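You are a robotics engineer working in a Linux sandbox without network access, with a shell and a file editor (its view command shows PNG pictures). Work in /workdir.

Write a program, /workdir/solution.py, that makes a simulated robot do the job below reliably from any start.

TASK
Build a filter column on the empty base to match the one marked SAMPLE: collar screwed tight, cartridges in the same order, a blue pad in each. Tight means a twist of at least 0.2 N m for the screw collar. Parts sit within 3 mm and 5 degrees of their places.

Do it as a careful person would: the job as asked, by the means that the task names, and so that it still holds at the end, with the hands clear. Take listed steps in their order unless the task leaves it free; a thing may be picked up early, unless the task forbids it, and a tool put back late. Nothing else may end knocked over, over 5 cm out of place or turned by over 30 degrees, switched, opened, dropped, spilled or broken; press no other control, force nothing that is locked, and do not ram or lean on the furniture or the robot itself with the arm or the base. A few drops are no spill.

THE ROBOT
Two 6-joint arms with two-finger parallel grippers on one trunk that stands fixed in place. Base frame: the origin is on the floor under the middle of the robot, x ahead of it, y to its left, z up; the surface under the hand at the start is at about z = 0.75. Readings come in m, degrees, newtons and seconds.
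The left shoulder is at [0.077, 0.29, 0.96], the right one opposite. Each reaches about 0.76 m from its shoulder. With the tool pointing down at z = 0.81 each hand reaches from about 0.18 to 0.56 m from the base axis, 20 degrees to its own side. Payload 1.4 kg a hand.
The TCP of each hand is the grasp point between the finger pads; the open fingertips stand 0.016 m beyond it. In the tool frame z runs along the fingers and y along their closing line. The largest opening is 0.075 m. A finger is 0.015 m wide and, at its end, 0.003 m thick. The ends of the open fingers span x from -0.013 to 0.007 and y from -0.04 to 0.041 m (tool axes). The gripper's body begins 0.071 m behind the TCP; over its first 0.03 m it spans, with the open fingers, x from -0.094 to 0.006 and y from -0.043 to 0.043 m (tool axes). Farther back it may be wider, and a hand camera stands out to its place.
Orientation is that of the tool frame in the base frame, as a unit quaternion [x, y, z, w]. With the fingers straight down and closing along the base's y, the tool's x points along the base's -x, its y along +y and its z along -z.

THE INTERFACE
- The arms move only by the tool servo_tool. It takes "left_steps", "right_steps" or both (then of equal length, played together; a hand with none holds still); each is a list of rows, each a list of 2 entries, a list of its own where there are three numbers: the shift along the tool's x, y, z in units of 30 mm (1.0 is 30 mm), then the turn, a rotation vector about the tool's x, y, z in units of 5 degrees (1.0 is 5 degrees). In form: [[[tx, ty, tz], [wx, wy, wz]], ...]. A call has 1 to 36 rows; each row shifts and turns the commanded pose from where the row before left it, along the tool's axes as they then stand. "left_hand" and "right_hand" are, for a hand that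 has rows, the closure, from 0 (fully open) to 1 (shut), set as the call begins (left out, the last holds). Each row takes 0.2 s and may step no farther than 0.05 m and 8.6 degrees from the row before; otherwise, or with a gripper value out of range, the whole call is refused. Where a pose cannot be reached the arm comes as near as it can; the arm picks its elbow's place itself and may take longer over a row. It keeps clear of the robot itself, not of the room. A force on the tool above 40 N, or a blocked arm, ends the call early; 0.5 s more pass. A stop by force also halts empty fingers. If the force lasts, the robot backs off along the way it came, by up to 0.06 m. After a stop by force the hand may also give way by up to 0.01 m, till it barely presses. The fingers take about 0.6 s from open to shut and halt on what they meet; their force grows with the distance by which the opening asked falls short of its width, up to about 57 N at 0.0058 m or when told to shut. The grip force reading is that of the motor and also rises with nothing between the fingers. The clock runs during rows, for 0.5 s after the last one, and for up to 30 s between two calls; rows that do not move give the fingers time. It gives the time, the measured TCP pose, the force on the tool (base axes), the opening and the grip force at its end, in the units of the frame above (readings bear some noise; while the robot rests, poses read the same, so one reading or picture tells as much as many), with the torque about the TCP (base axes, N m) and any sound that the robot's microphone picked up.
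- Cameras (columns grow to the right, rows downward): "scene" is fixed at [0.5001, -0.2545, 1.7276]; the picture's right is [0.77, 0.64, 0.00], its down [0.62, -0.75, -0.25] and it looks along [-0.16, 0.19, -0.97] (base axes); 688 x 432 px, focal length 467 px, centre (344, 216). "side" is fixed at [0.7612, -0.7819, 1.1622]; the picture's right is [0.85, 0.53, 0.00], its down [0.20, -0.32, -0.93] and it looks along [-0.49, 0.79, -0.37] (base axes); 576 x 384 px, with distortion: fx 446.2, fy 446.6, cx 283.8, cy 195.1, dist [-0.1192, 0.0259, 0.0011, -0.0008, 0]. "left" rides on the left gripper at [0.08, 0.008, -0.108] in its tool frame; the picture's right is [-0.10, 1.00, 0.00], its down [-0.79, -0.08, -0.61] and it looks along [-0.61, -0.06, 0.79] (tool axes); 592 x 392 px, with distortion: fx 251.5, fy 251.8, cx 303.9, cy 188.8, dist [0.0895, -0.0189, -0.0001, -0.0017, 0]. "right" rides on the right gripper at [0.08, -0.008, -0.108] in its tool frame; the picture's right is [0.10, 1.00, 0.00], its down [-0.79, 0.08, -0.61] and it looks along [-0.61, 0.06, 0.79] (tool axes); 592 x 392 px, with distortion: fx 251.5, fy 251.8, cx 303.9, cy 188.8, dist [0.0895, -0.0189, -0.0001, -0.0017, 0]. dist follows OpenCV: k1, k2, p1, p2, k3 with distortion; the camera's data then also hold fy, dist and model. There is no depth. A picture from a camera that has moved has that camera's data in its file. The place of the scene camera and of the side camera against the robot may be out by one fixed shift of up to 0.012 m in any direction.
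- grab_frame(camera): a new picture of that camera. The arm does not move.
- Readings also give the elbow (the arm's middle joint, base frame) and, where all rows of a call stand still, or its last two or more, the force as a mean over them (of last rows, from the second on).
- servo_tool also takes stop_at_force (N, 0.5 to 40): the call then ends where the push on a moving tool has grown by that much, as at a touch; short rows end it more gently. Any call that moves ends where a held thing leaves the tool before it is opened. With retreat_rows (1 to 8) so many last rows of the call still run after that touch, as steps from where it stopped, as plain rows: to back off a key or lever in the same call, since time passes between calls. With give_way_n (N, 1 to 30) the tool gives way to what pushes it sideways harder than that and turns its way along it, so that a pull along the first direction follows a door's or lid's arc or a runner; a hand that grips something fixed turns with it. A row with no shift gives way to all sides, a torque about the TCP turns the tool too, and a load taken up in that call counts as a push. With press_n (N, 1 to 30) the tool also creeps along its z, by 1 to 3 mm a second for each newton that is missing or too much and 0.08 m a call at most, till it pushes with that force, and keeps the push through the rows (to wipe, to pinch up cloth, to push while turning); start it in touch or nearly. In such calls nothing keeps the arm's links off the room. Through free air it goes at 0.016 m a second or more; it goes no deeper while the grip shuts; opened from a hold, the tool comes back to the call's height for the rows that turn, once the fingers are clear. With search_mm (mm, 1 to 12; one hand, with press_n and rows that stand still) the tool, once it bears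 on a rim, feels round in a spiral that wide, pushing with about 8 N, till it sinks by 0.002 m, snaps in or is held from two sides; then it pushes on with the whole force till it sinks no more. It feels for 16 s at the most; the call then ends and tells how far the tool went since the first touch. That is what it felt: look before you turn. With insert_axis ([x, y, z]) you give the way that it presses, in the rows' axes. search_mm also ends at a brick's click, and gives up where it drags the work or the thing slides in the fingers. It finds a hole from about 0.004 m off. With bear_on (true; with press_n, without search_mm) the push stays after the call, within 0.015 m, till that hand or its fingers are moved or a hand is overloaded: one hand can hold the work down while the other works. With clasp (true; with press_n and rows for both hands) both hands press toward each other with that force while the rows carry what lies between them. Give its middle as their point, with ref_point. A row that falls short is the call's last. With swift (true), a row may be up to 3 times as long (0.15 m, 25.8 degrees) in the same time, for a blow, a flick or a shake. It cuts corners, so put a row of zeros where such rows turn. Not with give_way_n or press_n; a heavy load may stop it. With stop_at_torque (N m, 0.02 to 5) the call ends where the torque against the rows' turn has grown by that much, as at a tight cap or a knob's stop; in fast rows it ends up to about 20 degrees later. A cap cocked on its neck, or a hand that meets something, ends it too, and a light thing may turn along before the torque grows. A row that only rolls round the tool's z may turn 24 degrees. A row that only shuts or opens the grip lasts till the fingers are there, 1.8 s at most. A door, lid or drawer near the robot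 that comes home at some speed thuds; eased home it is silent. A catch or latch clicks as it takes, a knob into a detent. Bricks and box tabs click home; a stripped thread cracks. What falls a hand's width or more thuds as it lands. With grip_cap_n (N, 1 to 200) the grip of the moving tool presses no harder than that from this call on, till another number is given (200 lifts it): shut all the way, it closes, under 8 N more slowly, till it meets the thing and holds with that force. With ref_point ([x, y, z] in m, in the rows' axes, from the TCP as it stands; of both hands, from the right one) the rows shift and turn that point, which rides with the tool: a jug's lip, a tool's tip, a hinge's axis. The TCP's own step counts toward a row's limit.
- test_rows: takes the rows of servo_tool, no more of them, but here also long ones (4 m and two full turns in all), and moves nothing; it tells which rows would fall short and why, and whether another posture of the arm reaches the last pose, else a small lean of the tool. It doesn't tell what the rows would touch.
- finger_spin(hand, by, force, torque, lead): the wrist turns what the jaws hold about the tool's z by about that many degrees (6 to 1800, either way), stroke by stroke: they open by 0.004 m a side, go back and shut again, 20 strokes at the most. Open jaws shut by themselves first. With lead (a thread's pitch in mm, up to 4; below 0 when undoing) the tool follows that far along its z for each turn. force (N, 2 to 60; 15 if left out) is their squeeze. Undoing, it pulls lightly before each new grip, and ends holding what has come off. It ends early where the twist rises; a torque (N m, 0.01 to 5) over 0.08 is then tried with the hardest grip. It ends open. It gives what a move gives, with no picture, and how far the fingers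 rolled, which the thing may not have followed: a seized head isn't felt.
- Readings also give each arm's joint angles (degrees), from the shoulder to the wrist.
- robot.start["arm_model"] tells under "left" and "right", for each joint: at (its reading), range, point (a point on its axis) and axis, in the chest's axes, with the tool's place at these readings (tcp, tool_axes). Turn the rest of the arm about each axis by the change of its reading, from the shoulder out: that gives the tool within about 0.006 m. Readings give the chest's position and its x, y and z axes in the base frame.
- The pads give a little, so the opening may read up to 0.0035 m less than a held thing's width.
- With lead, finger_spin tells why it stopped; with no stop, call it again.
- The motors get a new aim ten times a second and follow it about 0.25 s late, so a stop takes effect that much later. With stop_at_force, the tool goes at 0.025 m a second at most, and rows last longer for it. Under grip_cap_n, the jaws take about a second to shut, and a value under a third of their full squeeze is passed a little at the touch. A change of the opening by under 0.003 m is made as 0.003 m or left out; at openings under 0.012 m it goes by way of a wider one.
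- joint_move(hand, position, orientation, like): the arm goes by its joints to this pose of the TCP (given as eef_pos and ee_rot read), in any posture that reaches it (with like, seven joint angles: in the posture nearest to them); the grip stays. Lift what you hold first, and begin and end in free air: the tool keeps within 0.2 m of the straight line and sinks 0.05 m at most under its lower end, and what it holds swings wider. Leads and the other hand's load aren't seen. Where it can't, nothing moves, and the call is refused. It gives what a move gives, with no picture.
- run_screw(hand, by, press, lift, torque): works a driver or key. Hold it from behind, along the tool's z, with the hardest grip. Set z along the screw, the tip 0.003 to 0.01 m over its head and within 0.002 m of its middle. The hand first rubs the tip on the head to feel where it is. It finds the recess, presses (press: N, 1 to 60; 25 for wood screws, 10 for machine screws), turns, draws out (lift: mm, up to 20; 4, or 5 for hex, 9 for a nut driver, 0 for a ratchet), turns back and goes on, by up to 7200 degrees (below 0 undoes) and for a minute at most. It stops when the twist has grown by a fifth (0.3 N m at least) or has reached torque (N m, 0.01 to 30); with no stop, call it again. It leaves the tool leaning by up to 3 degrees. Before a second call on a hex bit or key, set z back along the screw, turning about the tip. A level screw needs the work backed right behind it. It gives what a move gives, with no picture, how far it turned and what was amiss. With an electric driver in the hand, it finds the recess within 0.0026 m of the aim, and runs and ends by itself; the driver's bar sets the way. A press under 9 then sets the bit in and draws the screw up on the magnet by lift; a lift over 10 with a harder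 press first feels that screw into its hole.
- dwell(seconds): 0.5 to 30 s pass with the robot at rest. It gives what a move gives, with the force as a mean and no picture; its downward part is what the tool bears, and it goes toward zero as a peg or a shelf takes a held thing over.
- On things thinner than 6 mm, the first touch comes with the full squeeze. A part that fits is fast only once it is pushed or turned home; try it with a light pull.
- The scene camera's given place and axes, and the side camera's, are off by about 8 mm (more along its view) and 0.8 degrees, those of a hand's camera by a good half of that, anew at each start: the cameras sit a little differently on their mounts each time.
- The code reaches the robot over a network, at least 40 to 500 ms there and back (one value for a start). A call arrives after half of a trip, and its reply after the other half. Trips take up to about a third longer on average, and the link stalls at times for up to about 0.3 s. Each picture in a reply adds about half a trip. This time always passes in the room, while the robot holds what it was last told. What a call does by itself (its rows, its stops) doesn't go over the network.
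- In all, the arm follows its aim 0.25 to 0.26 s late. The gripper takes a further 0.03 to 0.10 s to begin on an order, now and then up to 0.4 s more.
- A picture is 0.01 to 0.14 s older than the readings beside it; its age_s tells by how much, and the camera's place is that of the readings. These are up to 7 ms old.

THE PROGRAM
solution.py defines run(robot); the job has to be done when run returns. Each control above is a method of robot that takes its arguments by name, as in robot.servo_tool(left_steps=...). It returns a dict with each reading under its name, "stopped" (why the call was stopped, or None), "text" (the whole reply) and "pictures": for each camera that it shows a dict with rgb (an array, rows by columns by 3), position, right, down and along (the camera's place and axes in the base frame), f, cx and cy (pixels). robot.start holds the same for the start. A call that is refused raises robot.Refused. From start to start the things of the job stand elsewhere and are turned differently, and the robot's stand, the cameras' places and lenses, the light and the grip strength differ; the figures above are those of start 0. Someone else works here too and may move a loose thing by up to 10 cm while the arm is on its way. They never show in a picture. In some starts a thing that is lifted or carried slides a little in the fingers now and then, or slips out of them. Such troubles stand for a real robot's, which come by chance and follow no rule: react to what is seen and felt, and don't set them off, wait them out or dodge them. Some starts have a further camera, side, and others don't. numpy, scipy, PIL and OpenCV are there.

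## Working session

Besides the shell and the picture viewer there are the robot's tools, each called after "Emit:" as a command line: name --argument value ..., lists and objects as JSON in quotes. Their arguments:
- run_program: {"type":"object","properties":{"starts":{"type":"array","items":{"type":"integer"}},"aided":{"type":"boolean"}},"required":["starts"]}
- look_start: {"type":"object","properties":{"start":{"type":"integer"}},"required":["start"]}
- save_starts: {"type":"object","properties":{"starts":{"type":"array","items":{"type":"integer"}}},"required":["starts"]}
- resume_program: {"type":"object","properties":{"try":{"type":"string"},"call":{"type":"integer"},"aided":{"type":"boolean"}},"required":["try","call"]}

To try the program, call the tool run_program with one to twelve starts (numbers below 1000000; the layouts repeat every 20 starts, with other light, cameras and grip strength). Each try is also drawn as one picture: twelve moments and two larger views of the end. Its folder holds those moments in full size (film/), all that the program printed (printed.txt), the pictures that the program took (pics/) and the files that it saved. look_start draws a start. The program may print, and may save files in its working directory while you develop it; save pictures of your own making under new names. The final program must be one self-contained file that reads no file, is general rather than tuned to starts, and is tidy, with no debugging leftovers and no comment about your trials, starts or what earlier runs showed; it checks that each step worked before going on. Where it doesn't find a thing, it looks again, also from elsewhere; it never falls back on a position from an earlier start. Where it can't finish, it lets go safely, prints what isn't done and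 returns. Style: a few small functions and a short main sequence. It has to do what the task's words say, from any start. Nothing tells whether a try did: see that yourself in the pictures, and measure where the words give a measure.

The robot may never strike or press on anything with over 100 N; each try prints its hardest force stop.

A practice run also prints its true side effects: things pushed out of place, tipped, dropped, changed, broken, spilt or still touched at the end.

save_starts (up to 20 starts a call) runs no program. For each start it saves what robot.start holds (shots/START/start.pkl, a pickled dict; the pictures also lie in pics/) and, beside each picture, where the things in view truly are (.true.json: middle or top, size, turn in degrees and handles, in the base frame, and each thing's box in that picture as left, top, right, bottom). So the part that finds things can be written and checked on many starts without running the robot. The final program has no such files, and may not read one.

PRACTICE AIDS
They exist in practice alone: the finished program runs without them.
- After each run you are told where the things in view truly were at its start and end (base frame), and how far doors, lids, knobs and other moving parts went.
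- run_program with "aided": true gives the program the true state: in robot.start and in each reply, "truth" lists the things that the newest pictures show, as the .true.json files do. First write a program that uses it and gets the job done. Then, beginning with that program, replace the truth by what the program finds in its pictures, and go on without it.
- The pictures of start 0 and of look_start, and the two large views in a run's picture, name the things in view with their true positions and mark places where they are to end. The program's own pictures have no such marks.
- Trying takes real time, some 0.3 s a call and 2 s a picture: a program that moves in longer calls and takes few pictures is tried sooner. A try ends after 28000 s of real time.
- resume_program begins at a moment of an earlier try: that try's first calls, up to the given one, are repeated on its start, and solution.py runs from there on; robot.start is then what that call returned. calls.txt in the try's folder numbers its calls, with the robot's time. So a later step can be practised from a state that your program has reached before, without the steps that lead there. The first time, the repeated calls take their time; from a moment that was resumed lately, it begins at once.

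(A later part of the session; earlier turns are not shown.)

```bash
cd /workdir/dev && cat act.py && cat job.py
```

```text
from plan import *

# ---------------------------------------------------------------- the work place

LOOSE = [COLLAR, CARTRIDGE, PAD, HOPPER, COVER]
# Places (yaw, pitch, x, y, z) from which the right hand looks over the table; the left hand's are mirrored.
STATIONS = [(0, 5, 0.33, -0.3, 0.95), (60, 20, 0.4, -0.25, 0.92), (-20, 25, 0.4, -0.15, 0.9),
            (30, 35, 0.55, -0.2, 0.95), (70, 15, 0.4, -0.4, 1.0), (10, 15, 0.35, -0.2, 0.87)]


class Bench:
    """The arms, and what is known about the things on the table."""

    def __init__(self, robot):
        self.robot, self.calibration = robot, Calibration()
        self.arms = [Arm(robot, name, self.calibration) for name in HANDS]
        self.sample, self.column = Thing(SAMPLE, [np.inf] * 3), Thing(column_of(0), [np.inf] * 3)
        self.loose, self.placed, self.level = [], None, 0

    @property
    def things(self):
        return [thing for thing in [self.sample, self.column, self.placed] + self.loose if thing and thing.found]

    def top(self):
        """The column's top part."""
        kind, z = STACK[self.level - 1] if self.level else (self.column.kind, 0)
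        return Thing(kind, self.column.position + z / 1000 * UP)

    def park(self, arm):
        """Folds an arm away, with what it holds upright."""
        goal = PARK.copy()
        goal[3] -= np.radians(pitch_of(arm.hold) - 20) if arm.held else 0
        if np.abs(arm.q - goal).max() > 0.15:
            arm.follow(route(arm, goal, self.things))

    def move(self, arm, T, opening=None):
        """Takes one hand to the pose T, with the other out of its way."""
        goal, reached = arm.joints_for(T)
        if not reached:
            raise Trouble(f"the {arm.name} arm cannot reach there")
        for other in self.arms:
            if other is not arm:
                self.park(other)
        arm.follow(route(arm, goal, self.things), opening)

    def look(self, arm):
        view, balls = arm.look(), hand_shape(arm.gap)
        fingers = balls[balls[:, 3] == 0, :3]
        roots = fingers[fingers[:, 2] < -0.05]
        for points in (fingers[fingers[:, 1] > 0], fingers[fingers[:, 1] < 0], np.vstack([roots, roots - 0.04 * UP])):
            view.hide(apply(view.tool, points))
        keep(self, arm, view)  # dbg
        return view

    def views_of(self, point, yaws, *stance):
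        """Views of a point with either hand's camera, one after the other."""
        for yaw in yaws:
            for arm in self.arms if point[1] < 0.1 else self.arms[::-1]:
                try:
                    T = vantage(arm, point, self.things, yaw, *stance)
                except Trouble:
                    continue
                self.move(arm, T, OPEN)
                yield self.look(arm)

    def scene(self):
        view = View(self.robot.grab_frame(camera="scene")["pictures"]["scene"])
        view.corners = cloth_corners(view, 1.0)
        if self.calibration.scene is None:
            self.calibration.map_from(view)
        view.T = self.calibration.scene_pose()
        keep(self, None, view)  # dbg
        return view

    def tour(self, arm):
        """Views from those of the arm's stations that are clear, drawn back a little where need be."""
        side, views = -np.sign(arm.points[0, 1]), []
        for yaw, pitch, x, y, z in STATIONS:
            poses = np.array([pose(tool_axes(side * yaw, pitch), [x - back, side * y, z]) for back in (0, 0.04, 0.08)])
            q, reached = arm.joints_for(poses)
            clear = poses[reached & (clearance(arm, q, hand_shape(OPEN), self.things) > 0.045)]
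            if len(clear):
                self.move(arm, clear[0], OPEN)
                views.append(self.look(arm))
        return [view for view in views if view.located]

    def track(self, chart, thing, other):
        """Finds the sample or the column, or follows it if it has been moved."""
        here = outline_scores(chart.view, thing.kind, thing.T, np.zeros((1, 6)), 1.6)[0] if thing.found else 0
        chart = copy(chart)
        chart.blot(other)
        for new in chart.detect([thing.kind], max(0.7, here + 0.3)):
            if not thing.found or apart(new.position, thing.position) < min(0.13, apart(new.position, other.position)):
                note(' track', thing.kind is SAMPLE, thing.position, new.position, here, new.score)  # dbg
                thing.T = new.T
                break

    def refresh(self, view):
        """Brings the list of things up to date with a view."""
        chart = Chart(view)
        self.track(chart, self.sample, self.column)
        self.track(chart, self.column, self.sample)
        for thing in filter(None, (self.sample, self.column, self.placed)):
            chart.blot(thing)
        self.loose = [thing for thing in self.loose if not chart.bare(thing)]
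        for new in chart.detect(LOOSE):
            old = min(self.loose, key=lambda thing: apart(thing.position, new.position), default=None)
            sure = new.score > (0.6 if new.seen_from > 0.8 else new.kind.least if new.seen_from < 0.43 else np.inf)
            if old is None or apart(old.position, new.position) > 0.028:
                old = new
                self.loose += [new] * bool(sure)
            elif new.kind is old.kind:
                old.score = max(old.score, new.score)
                if new.seen_from < max(old.seen_from, 0.3) and (sure or old.seen_from > 0.5 or apart(old.position, new.position) < 0.008):
                    old.T, old.seen_from, old.doubts = new.T, new.seen_from, min(old.doubts, 1) if sure else old.doubts
            elif sure and new.seen_from < 0.5 and (new.score > old.score or old.seen_from > 0.5 or old.doubts):
                old.kind, old.T, old.score, old.seen_from, old.doubts = new.kind, new.T, new.score, new.seen_from, 0
            old.colour = (chart.colour(old) or old.colour) if old.kind is CARTRIDGE else None
        return chart

    def survey(self):
        """Folds the arms away, finds the things and learns the errors of the cameras and arms."""
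        for arm in self.arms:
            arm.follow(arm.sweep(np.r_[arm.q[0], PARK[1:]]), OPEN)
            arm.follow(arm.sweep(PARK))
        scene, views = self.scene(), []
        for arm in self.arms + [None]:
            self.sample.T[:3, 3], self.column.T[:3, 3], self.loose = np.inf, np.inf, []
            scene.T = self.calibration.scene_pose()
            self.refresh(scene)
            for view in views:
                self.calibration.refit(view)
                self.refresh(view)
            views += self.tour(arm) if arm else []
        self.calibration.fix_map()
        note_things(self)  # dbg

    def search(self):
        """Looks again, from above and with both hands."""
        for arm in self.arms:
            self.park(arm)
        self.refresh(self.scene())
        for arm in self.arms:
            for view in self.tour(arm):
                self.refresh(view)

    def comb(self, wanted):
        """Has a close look at what was only seen from afar, then at the table bit by bit, till wanted() finds something."""
        spots = [thing.position for thing in self.loose if thing.seen_from > 0.43 and thing.position[0] < 0.7]
        for spot in spots + [np.array([x, y, TABLE]) for x in (0.38, 0.58) for y in np.arange(-0.45, 0.4, 0.16)]:
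            if wanted():
                break
            for view in islice(self.views_of(spot, (None,), 15, (0.27, 0.32)), 1):
                note(' comb', spot)  # dbg
                self.refresh(view)


def read_sample(bench):
    """The colours of the sample's cartridges, from the bottom up."""
    heights = [z / 1000 for kind, z in STACK if kind is CARTRIDGE]
    if not (bench.sample.found and bench.column.found):
        raise Trouble("the sample or the empty base is not in sight")
    for view in bench.views_of(bench.sample.position + 0.12 * UP, (None, -40, 40), 30, (0.24, 0.3), 8):
        T, score = fit_outline([view], SAMPLE, bench.sample.T, FLOOR * 0.005)
        chart = Chart(view)
        bands = [chart.band(T[:3, 3] + z * UP) for z in heights]
        note('sample', bands, score, (T[:3, 3] - bench.sample.position) * 1000)  # dbg
        if score > 0.7 and all(band is not None for band in bands):
            plain = [band[0] for band in bands if colour_name(band, 0) == "white"] or [0]
            order = [colour_name(band, np.mean(plain)) for band in bands]
            if len(set(order)) == len(order) and np.ptp(plain) > 0.08:
                bench.sample.T = T
                return order
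    raise Trouble("the sample's cartridges cannot be made out")
from act import *

# ---------------------------------------------------------------- taking and setting down

SPACE = np.eye(6)[:3]
FINGERTIP = np.array([0.007, 0.0, 0.016])


def mouth(bench):
    return bench.column.position + bench.column.kind.height * UP


def seat(bench, sink):
    return pose(position=mouth(bench) - sink * UP)


def squared(hold):
    """A hold with the part's axis square to the closing line, as the fingers make it."""
    return pose(tool_axes(0, pitch_of(hold)).T, hold[:3, 3])


def in_fingers(arm):
    kind = arm.held.kind
    return -(0.012 if kind is PAD else 0.005) < arm.gap - kind.width < 0.004


def look_at_hold(bench, arm, fresh=False):
    """A view in which the held part has been found anew and is left out. A part that slides mostly sinks."""
    view, thing = bench.look(arm), arm.held
    kind, hold = thing.kind, arm.hold
    if not in_fingers(arm):
        raise Trouble(f"the {kind.name} is not in the fingers")
    T = view.tool @ hold @ np.diag([1, min(1, arm.gap / kind.width) if kind is PAD else 1, 1, 1])
    across, up, none = view.tool[:3, 1], T[:3, 2], np.zeros(3)
    tilt = np.r_[np.cross(across, T[:3, 3] - view.tool[:3, 3]), across]
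    if fresh:
        found = fit_outline([view], kind, T, [np.r_[0.002 * across, none], np.r_[0.0015 * up, none]], 0.01)[0]
        arm.middles.append(apply(np.linalg.inv(view.tool), found[:3, 3])[1])
        T = nudged(T, np.r_[(arm.middle - hold[1, 3]) * across, none])
    T, score = fit_outline([view], kind, T, [np.r_[0.003 * up, none]], 0.02)
    first = score  # dbg
    if fresh or score < 0.7 * thing.score:
        freedom = np.array([np.r_[0.0008 * np.cross(across, up), none], np.r_[0.001 * up, none], 0.025 * tilt])
        T, score = fit_outline([view], kind, T, freedom * (1 if fresh else 2), 0.03)
        thing.score = score
    arm.hold = squared(np.linalg.inv(view.tool) @ T)
    note('  hold', kind.name, '%.1f' % (arm.gap * 1000), hold[:3, 3] * 1000, '%.2f %.2f' % (first, score), hold[:3, :3].T @ (arm.hold - hold)[:3, 3] * 1000, '%.1f' % (pitch_of(arm.hold) - pitch_of(hold)), np.array(arm.middles[-1:]) * 1000 if fresh else '')  # dbg
    view.hide(apply(T, np.vstack([outline(kind, apply(np.linalg.inv(T), view.T[:3, 3]))[0], circle(kind.foot, 0)])))
    return view


def refind(bench, arm, view, thing, spread):
    """A known thing's pose in a view, and its score. Its height is sure, so the arm's is set right by it."""
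    for other in bench.loose:
        ahead = apply(np.linalg.inv(view.T), np.array([other.position, thing.position]))[:, 2]
        if apart(other.position, thing.position) > 0.02 and 0.04 < ahead[0] < ahead[1]:
            view.hide(np.vstack(other.hulls()))
    T, score = fit_outline([view], thing.kind, thing.T, np.diag([spread, spread, 0.001 if view.located else 0.003, 0, 0, 0])[:3], 0.015)
    error = T[2, 3] - thing.position[2]
    note('   refind', view.located, '%.1f' % (error * 1000))  # dbg
    if score > 0.7 * thing.kind.least:
        arm.rest = raised(arm.rest, -error)
    return raised(T, -error), score


def find_askew(bench, view, kind):
    """The pose and the score of a part that has caught on the column's rim, with its foot dipping in on one side."""
    out, place = circle(1, 0, 16), seat(bench, kind.sink / 2)
    leans = np.vstack([np.c_[-shift * out, kind.sink / (2 * kind.foot) * np.cross(UP, out)] for shift in (0.002, 0.004, 0.006)])
    best = leans[outline_scores(view, kind, place, leans, 1.6).argmax()]
    return fit_outline([view], kind, nudged(place, best), np.diag([0.002, 0.002, 0.0015, 0.04, 0.04, 0])[:5], 0.02)


def confirm(bench, arm, thing, yaw):
    """Has a close look at a loose thing; True if it is what and where it was taken to be."""
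    kind, planned = thing.kind, thing.position.copy()
    bench.move(arm, vantage(arm, planned + kind.height * UP, bench.things, yaw + (-30, 30, 0, -60)[thing.doubts % 4], 20), OPEN)
    arm.sync()
    view = bench.look(arm)
    bench.refresh(view)
    fits = [(fit_outline([view], other, thing.T, FLOOR * 0.012), other) for other in ([COLLAR, HOPPER] if kind in (COLLAR, HOPPER) else [kind])]
    (T, score), seen = max(fits, key=lambda fit: fit[0][1])
    note(' confirm', kind.name, thing.colour, thing in bench.loose, [float(round(f[0][1], 2)) for f in fits], (T[:3, 3] - planned) * 1000)  # dbg
    if not view.located or score < (0.7 if thing.doubts else 0.85) * seen.least:
        thing.doubts += 1
        return False
    thing.kind, thing.T = seen, T
    return thing in bench.loose and seen is kind and apart(T[:3, 3], planned) < 0.012


def take(bench, arm, thing, hold, yaw):
    """Grips a standing part and lifts it."""
    kind, hold = thing.kind, nudged(hold, [0, arm.middle, 0, 0, 0, 0])
    over = tool_at(hold, thing.position + (kind.height - kind.tips + 0.016) * UP, yaw)
    bench.move(arm, over, opening_for(kind))
    view = bench.look(arm)
    T, score = find_askew(bench, view, kind) if thing is bench.placed else refind(bench, arm, view, thing, 0.002)
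    note(' over', '%.2f' % score, (T[:3, 3] - thing.position) * 1000, offset(arm.T, over)[:3] * 1000)  # dbg
    if score < 0.7 * kind.least:
        bench.refresh(view)
        raise Trouble(f"the {kind.name} is not where it was")
    thing.T, goal = T, tool_at(hold, T[:3, 3] + (T[:3, 2] - UP) * (kind.tips + kind.overlap), yaw)
    arm.follow(arm.line(raised(goal, 0.012)))
    if arm.descend(goal, hold[:3, 3], slack=0.001) > 0.004:
        raise Trouble(f"the fingers do not get down beside the {kind.name}")
    note(' at', (apply(arm.T, hold[:3, 3]) - thing.position) * 1000, np.degrees(offset(arm.T, goal)[3:]))  # dbg
    arm.grip(0, kind.squeeze)
    arm.held, arm.hold = thing, squared(np.linalg.inv(arm.T) @ thing.T)
    arm.hold[1, 3] = arm.middle
    bench.loose = [other for other in bench.loose if other is not thing]
    arm.follow(arm.line(raised(arm.T, 0.05)))
    look_at_hold(bench, arm, fresh=True)


def let_go(arm):
    """Opens the fingers, gently at first, and rises from between them. Fingertips that are caught in a cartridge's mouth rise first."""
    kind = arm.held.kind
    arm.relax()
    for _ in range(5):
        arm.grip(max(arm.gap + 0.0035, kind.width - 0.001), 2)
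        if arm.gap > kind.width - 0.0025:
            arm.grip(opening_for(kind), 8)
            arm.held = None
            arm.follow(arm.line(raised(arm.T, 0.045)))
            return
< truncated lines 300-377 >
            searches += 1
            if searches > 3:
                break
            bench.search()
            bench.comb(likely)
            continue
        thing = choose(bench, [thing for thing in things if thing in relayed and not thing.doubts] or things)
        target = seat(bench, 0 if kind is PAD else kind.sink)[:3, 3]
        cost, arm, hold, yaw = best_carry(bench.arms, kind, thing.position, target, bench.things)
        handy = best_carry(bench.arms, kind, np.array([0.42, target[1], TABLE]), target, [bench.sample])[0]
        relay = cost > handy + (50 if thing in relayed else 5)
        if relay:
            cost, arm, hold, yaw = best_carry(bench.arms, kind, thing.position, thing.position, bench.things)
        note('fetch', kind.name, colour, thing.position, arm.name, 'cost %.1f' % cost, 'yaw', yaw, 'pitch', pitch_of(hold).round(), relay, arm.reply['t'])  # dbg
        if np.isinf(cost):
            thing.doubts += 1
        elif not confirm(bench, arm, thing, yaw) or thing.colour != colour:
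            thing.doubts += thing.colour is None and colour is not None
        else:
            take(bench, arm, thing, hold, yaw)
            if not relay:
                return arm
            set_down(bench, arm)
            relayed.append(thing)
    raise Failure(f"no {colour + ' ' if colour else ''}{kind.name} was found within reach")


# ---------------------------------------------------------------- building

# Where to aim in successive tries, ahead of and beside the mouth as it is seen, in mm.
SHIFTS = [(0, 0), (-1.5, 0), (1.5, 0)]


def find_top(bench, arm, view, spread, share=0.8):
    """Finds the top part of the column anew in a view; False if it is not there."""
    top = bench.top()
    T, score = refind(bench, arm, view, top, spread)
    note('  top', top.kind.name, '%.2f' % score, (T[:3, 3] - top.position) * 1000)  # dbg
    if score < share * top.kind.least:
        return False
    bench.column.T[:2, 3] = T[:2, 3]
    return True


def hover(bench, arm):
    """Brings the held part over the column's mouth, following the column if it has been moved. Returns the yaw."""
    tried = np.zeros(len(YAWS))
    for _ in range(4):
        costs = headings(bench, arm, mouth(bench)) + tried
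        if np.isinf(costs.min()):
            raise Trouble(f"the {arm.name} arm cannot reach the column")
        yaw = YAWS[costs.argmin()]
        bench.move(arm, tool_at(arm.hold, mouth(bench) + 0.035 * UP, yaw))
        view = look_at_hold(bench, arm)
        if find_top(bench, arm, view, 0.003):
            return yaw
        tried += 5 * (np.abs(YAWS - yaw) < 20)
        bench.refresh(view)
        bench.park(arm)
        bench.refresh(bench.scene())
    raise Trouble("the column cannot be made out")


def spiral(T, radius):
    """Poses that lead from T round a level spiral out to that radius, and back."""
    angles = np.linspace(0, 5 * np.pi, 26)
    shifts = np.linspace(radius / 4, radius, len(angles))[:, None] * np.c_[np.cos(angles), np.sin(angles)]
    return [T] * 3 + [nudged(T, np.r_[shift, 0, 0, 0, 0]) for shift in shifts] + [T] * 2


def wiggle(arm, goal):
    """Pushes the held part down lightly and strains it round in a widening spiral, so that it slides onto its seat."""
    arm.press(arm.through(spiral(goal, 0.012)), arm.hold[:3, 3], 4)
    arm.press([arm.q] * 3, arm.hold[:3, 3], 0)


def insert(bench, arm):
    """Lowers the held part into the column's mouth. A pad enters only so far that the fingertips stay outside."""
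    kind, yaw = arm.held.kind, hover(bench, arm)
    for shift in SHIFTS:
        over = tool_at(arm.hold, mouth(bench) + 0.014 * UP, yaw)
        arm.follow(arm.line(over, 0.005))
        note('  line', offset(arm.T, over)[:3] * 1000)  # dbg
        if not find_top(bench, arm, look_at_hold(bench, arm), 0.001, 0.6):
            raise Trouble("the column is not where it was")
        depth = apply(np.linalg.inv(arm.hold), FINGERTIP)[2] - 0.0025 if kind is PAD else kind.sink - 0.0005
        goal = tool_at(arm.hold, mouth(bench) + turn(np.radians([0, 0, yaw])) @ np.r_[shift, 0] / 1000, yaw)
        if arm.descend(goal, arm.hold[:3, 3], depth) > -0.003 and kind is COLLAR:
            note('  wiggle', (apply(arm.T, arm.hold[:3, 3]) - mouth(bench)) * 1000)  # dbg
            wiggle(arm, goal)
        miss = apply(arm.T, arm.hold[:3, 3]) - mouth(bench)
        note(' insert', shift, miss * 1000, 'depth %.1f' % (depth * 1000), np.degrees((arm.T @ arm.hold)[:2, 2]), arm.reply[arm.name + '_contact_force'])  # dbg
        if miss[2] < (0.001 if kind is PAD else 0.0025) - depth and np.hypot(*miss[:2]) < (0.0025 if kind is PAD else 0.008):
            return
    raise Trouble(f"the {kind.name} does not go in")


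def blueness(view, points):
    return tint_of(sample(view.rgb, view.project(points)) / 200)[:, 1]


def sits(bench, view, kind, sink):
    """Whether the view shows a part of this kind upright and that deep in the column's mouth."""
    place = seat(bench, sink)
    T, score = fit_outline([view], kind, place, np.diag([0.002, 0.002, 0.003, 0.03, 0.03, 0])[:5], 0.02)
    askew = kind is not PAD and find_askew(bench, view, kind)[1] > 1.03 * score
    blue = np.percentile(blueness(view, apply(T, circle(max(kind.face[0], 13) / 1000, (kind.face[1] - 2) / 1000, 24))), 20)
    seen = view.located and score > 0.9 * kind.least and (blue > 0.07 if kind.blue else blue < 0.15)
    note(' sits', kind.name, '%.2f %.2f' % (score, blue), view.located, askew, offset(T, place)[:3] * 1000, np.degrees(T[:2, 2]))  # dbg
    return seen and not askew and -0.004 < T[2, 3] - place[2, 3] < 0.0025 and T[2, 2] > np.cos(np.radians(4))


def views_of_mouth(bench):
    return islice(bench.views_of(mouth(bench), (0, -40, 40), 25, (0.15, 0.19)), 3)


def seated(bench, arm, kind, sink):
    """Whether a part sits in its place, as seen from where the arm is or else from other places."""
    return sits(bench, bench.look(arm), kind, sink) or any(sits(bench, view, kind, sink) for view in views_of_mouth(bench))


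def caught(bench, views):
    """Whether the views show the part that was last let go in or on the column's mouth, however it lies."""
    thing = bench.placed
    if thing.kind is PAD:
        filling = apply(seat(bench, PAD.sink), np.vstack([circle(radius, 0, 16) for radius in (0.005, 0.01, 0.014)]))
        note('   blue', [(blueness(view, filling) > 0.08).mean() for view in views])  # dbg
        return np.mean([blueness(view, filling) > 0.08 for view in views]) > 0.15
    thing.T, score = max((find_askew(bench, view, thing.kind) for view in views), key=lambda fit: fit[1])
    return score > 0.9 * thing.kind.least


def take_back(bench):
    """Takes a part that has caught on the column's rim off again and stands it on the table."""
    thing = bench.placed
    _, arm, hold, yaw = best_carry(bench.arms, thing.kind, thing.position, thing.position, [bench.sample] + bench.loose)
    take(bench, arm, thing, hold, yaw)
    set_down(bench, arm)


def flatten(bench):
    """Topples a pad that stands up in the cartridge and pushes it down with the fingertips. Returns that arm."""
    _, arm, hold, yaw = best_carry(bench.arms, PAD, mouth(bench), mouth(bench), [bench.sample] + bench.loose)
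    bench.move(arm, tool_at(hold, mouth(bench) + 0.035 * UP, yaw), 0.012)
    if not find_top(bench, arm, bench.look(arm), 0.003, 0.6):
        raise Trouble("the column is not where it was")
    goal = tool_at(hold, mouth(bench), yaw)
    arm.follow(arm.line(raised(goal, 0.004), 0.003))
    arm.follow(arm.through(spiral(raised(goal, 0.004), 0.016)))
    arm.descend(goal, hold[:3, 3], 0.012, 0.0015, 0.006)
    arm.relax()
    arm.follow(arm.line(raised(arm.T, 0.05)))
    return arm


def add(bench, kind, colour=None):
    """Sets a part on the column, or a pad into it. What an earlier try left there is kept or set right."""
    views = list(views_of_mouth(bench)) if bench.placed else []
    if not any(sits(bench, view, kind, kind.sink) for view in views):
        stuck = views and caught(bench, views)
        if stuck and kind is PAD:
            arm = flatten(bench)
        else:
            if stuck:
                take_back(bench)
            bench.placed = None
            if kind is not PAD:
                clear_behind(bench)
            arm = fetch(bench, kind, colour)
            insert(bench, arm)
            bench.placed, arm.held.T = arm.held, seat(bench, kind.sink)
            let_go(arm)
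        if not seated(bench, arm, kind, kind.sink):
            raise Trouble(f"the {kind.name} does not sit in its place")
    bench.placed = None
    if kind is not PAD:
        bench.level += 1
        bench.column.kind = column_of(bench.level)


def turning_range(costs):
    """The yaws, from high to low, through which the hand can turn in one stroke."""
    easy, low = costs < costs.min() + 2, costs.argmin()
    high = low
    for _ in range(10):
        up, down = (costs[i] if 0 <= i < len(YAWS) and easy[i] else np.inf for i in (high + 1, low - 1))
        high, low = high + (up < down), low - (down <= up and np.isfinite(down))
    return YAWS[low:high + 1][::-1]


def best_turning(bench):
    """The arm, the hold and the yaws for turning the collar in long strokes."""
    others, choices = [thing for thing in bench.things if thing is not bench.column], []
    holds = [hold_of(COLLAR, pitch) for pitch in PITCHES]
    for arm in bench.arms:
        for pitch, hold, costs in zip(PITCHES, holds, stance_costs(arm, holds, bench.top().position, OPEN, others, (0, 0.015))):
            if np.isfinite(costs.min()):
                yaws = turning_range(costs)
                choices.append((costs.min() + (pitch / 30) ** 2 + 20 / len(yaws), arm, nudged(hold, [0, arm.middle, 0, 0, 0, 0]), yaws))
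    if not choices:
        raise Trouble("no hand can turn the collar")
    return min(choices, key=lambda choice: choice[0])[1:]


def stroke(arm, hold, position, yaws, force, torques):
    """Turns the gripped collar through the yaws while pressing it down. True as soon as it resists enough.

    The push keeps the base from turning along, so a stiff collar is not turned where the push has weakened.
    """
    point, yaw = hold[:3, 3], yaws[0]
    full = arm.press([arm.q] * 4, point, force)
    while yaw > yaws[-1]:
        start, yaw = yaw, max(yaws[-1], yaw - (10 if torques[-1] - np.median(torques) < 0.1 else 3))
        position = np.r_[position[:2], min(position[2], apply(arm.T, point)[2])]
        push = arm.press(arm.through([tool_at(hold, position, between) for between in np.linspace(start, yaw, 4)[1:]]), point, force)
        torques.append(arm.reply[arm.name + "_torque"][2])
        twists = np.array(torques[-3:]) - np.median(torques)
        note('   turn', yaw, '%.2f %.2f' % (torques[-1], twists[-1]), (apply(arm.T, point) - np.r_[position[:2], TABLE]) * 1000, arm.reply[arm.name + '_contact_force'])  # dbg
        if twists[-1] > 0.4 or twists.min() > 0.24:
            return True
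        if twists.min() > 0.12 and push < 0.85 * full:
            break
    return False


def tighten(bench):
    """Screws the collar down, stroke by stroke, till it is tight on its seat."""
    arm, hold, yaws = best_turning(bench)
    home, torques = bench.top().position[2], [0.12] * 9
    note('tighten', arm.name, yaws, pitch_of(hold).round(), arm.reply['t'])  # dbg
    collar = raised(bench.top().T, 0.003)
    bench.move(arm, tool_at(hold, collar[:3, 3] + 0.04 * UP, yaws[0]), OPEN)
    for count in range(int(1000 / max(np.ptp(yaws), 30)) + 1):
        arm.sync()
        collar, score = fit_outline([bench.look(arm)], COLLAR, collar, SPACE * 0.002)
        note('  stroke', '%.2f' % score, (collar[:3, 3] - bench.column.position) * 1000)  # dbg
        if score < 0.7 * COLLAR.least:
            raise Trouble("the collar is not where it was")
        bench.column.T[:2, 3], goal = collar[:2, 3], tool_at(hold, collar[:3, 3], yaws[0])
        if not count:
            arm.follow(arm.line(raised(goal, 0.012)))
        arm.descend(goal, hold[:3, 3], slack=0.001)
        arm.grip(0, COLLAR.squeeze)
        tight = stroke(arm, hold, collar[:3, 3], yaws, 4 if collar[2, 3] > home + 0.003 and count < 3 else 16, torques)
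        arm.press([arm.q] * 4, hold[:3, 3], 0)
        arm.grip(OPEN)
        if tight:
            arm.follow(arm.line(raised(arm.T, 0.045)))
            if not seated(bench, arm, COLLAR, COLLAR.height):
                raise Trouble("the collar is stiff but not down on its seat")
            return
        end = np.degrees(turn_of((arm.T @ hold)[:3, :3])[2])
        back = end + (yaws[0] - end) * eased(2 * len(yaws))
        lifts = np.minimum(np.arange(1, len(back) + 1), 4) * 0.002
        arm.follow(arm.through([tool_at(hold, collar[:3, 3] + lift * UP, yaw) for yaw, lift in zip(back, lifts)]))
    raise Failure("the collar does not get tight")


# ---------------------------------------------------------------- the job

def free_hands(bench):
    """Takes both hands out of whatever they are in, and puts down what they hold."""
    for arm in bench.arms:
        arm.relax()
        if not (arm.held and in_fingers(arm)):
            if arm.held and apart(apply(arm.T, arm.hold[:3, 3]), mouth(bench)) < 0.04:
                bench.placed, arm.held.T = arm.held, seat(bench, arm.held.kind.sink)
            arm.held = None
            arm.grip(max(arm.gap + 0.012, 0.04))
        if np.abs(arm.q - PARK).max() > 0.15:
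            arm.lift(0.04, FINGERTIP)
        arm.sync()
        if arm.held:
            set_down(bench, arm)


def withdraw(bench):
    free_hands(bench)
    for arm in bench.arms:
        bench.park(arm)


def persist(bench, step, *arguments):
    """Does a step. After a mishap it frees the hands, looks at the table anew and starts the step over."""
    for attempt in range(6):
        try:
            if attempt:
                free_hands(bench)
                bench.search()
            return step(bench, *arguments)
        except Trouble as trouble:
            note('TROUBLE', trouble)  # dbg
            print(f"Mishap: {trouble}.")
    raise Failure("there were too many mishaps")


def experiment(robot):
    bench, steps = Bench(robot), [("the whole column",)]
    try:
        persist(bench, Bench.survey)
        steps = [("setting the collar", add, COLLAR), ("tightening the collar", tighten)]
        for colour in persist(bench, read_sample):
            steps += [(f"the {colour} cartridge", add, CARTRIDGE, colour), ("its pad", add, PAD)]
        steps += [("the hopper", add, HOPPER), ("the cover", add, COVER)]
        while steps:
            persist(bench, *steps[0][1:])
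            steps.pop(0)
        print("The column is built.")
    except Failure as failure:
        note('FAILURE', failure)  # dbg
        print(f"Stopped, because {failure}. Not done: {', '.join(step[0] for step in steps)}.")
    with suppress(Failure):
        persist(bench, withdraw)
    note('done', bench.arms[0].reply['t'])  # dbg
```

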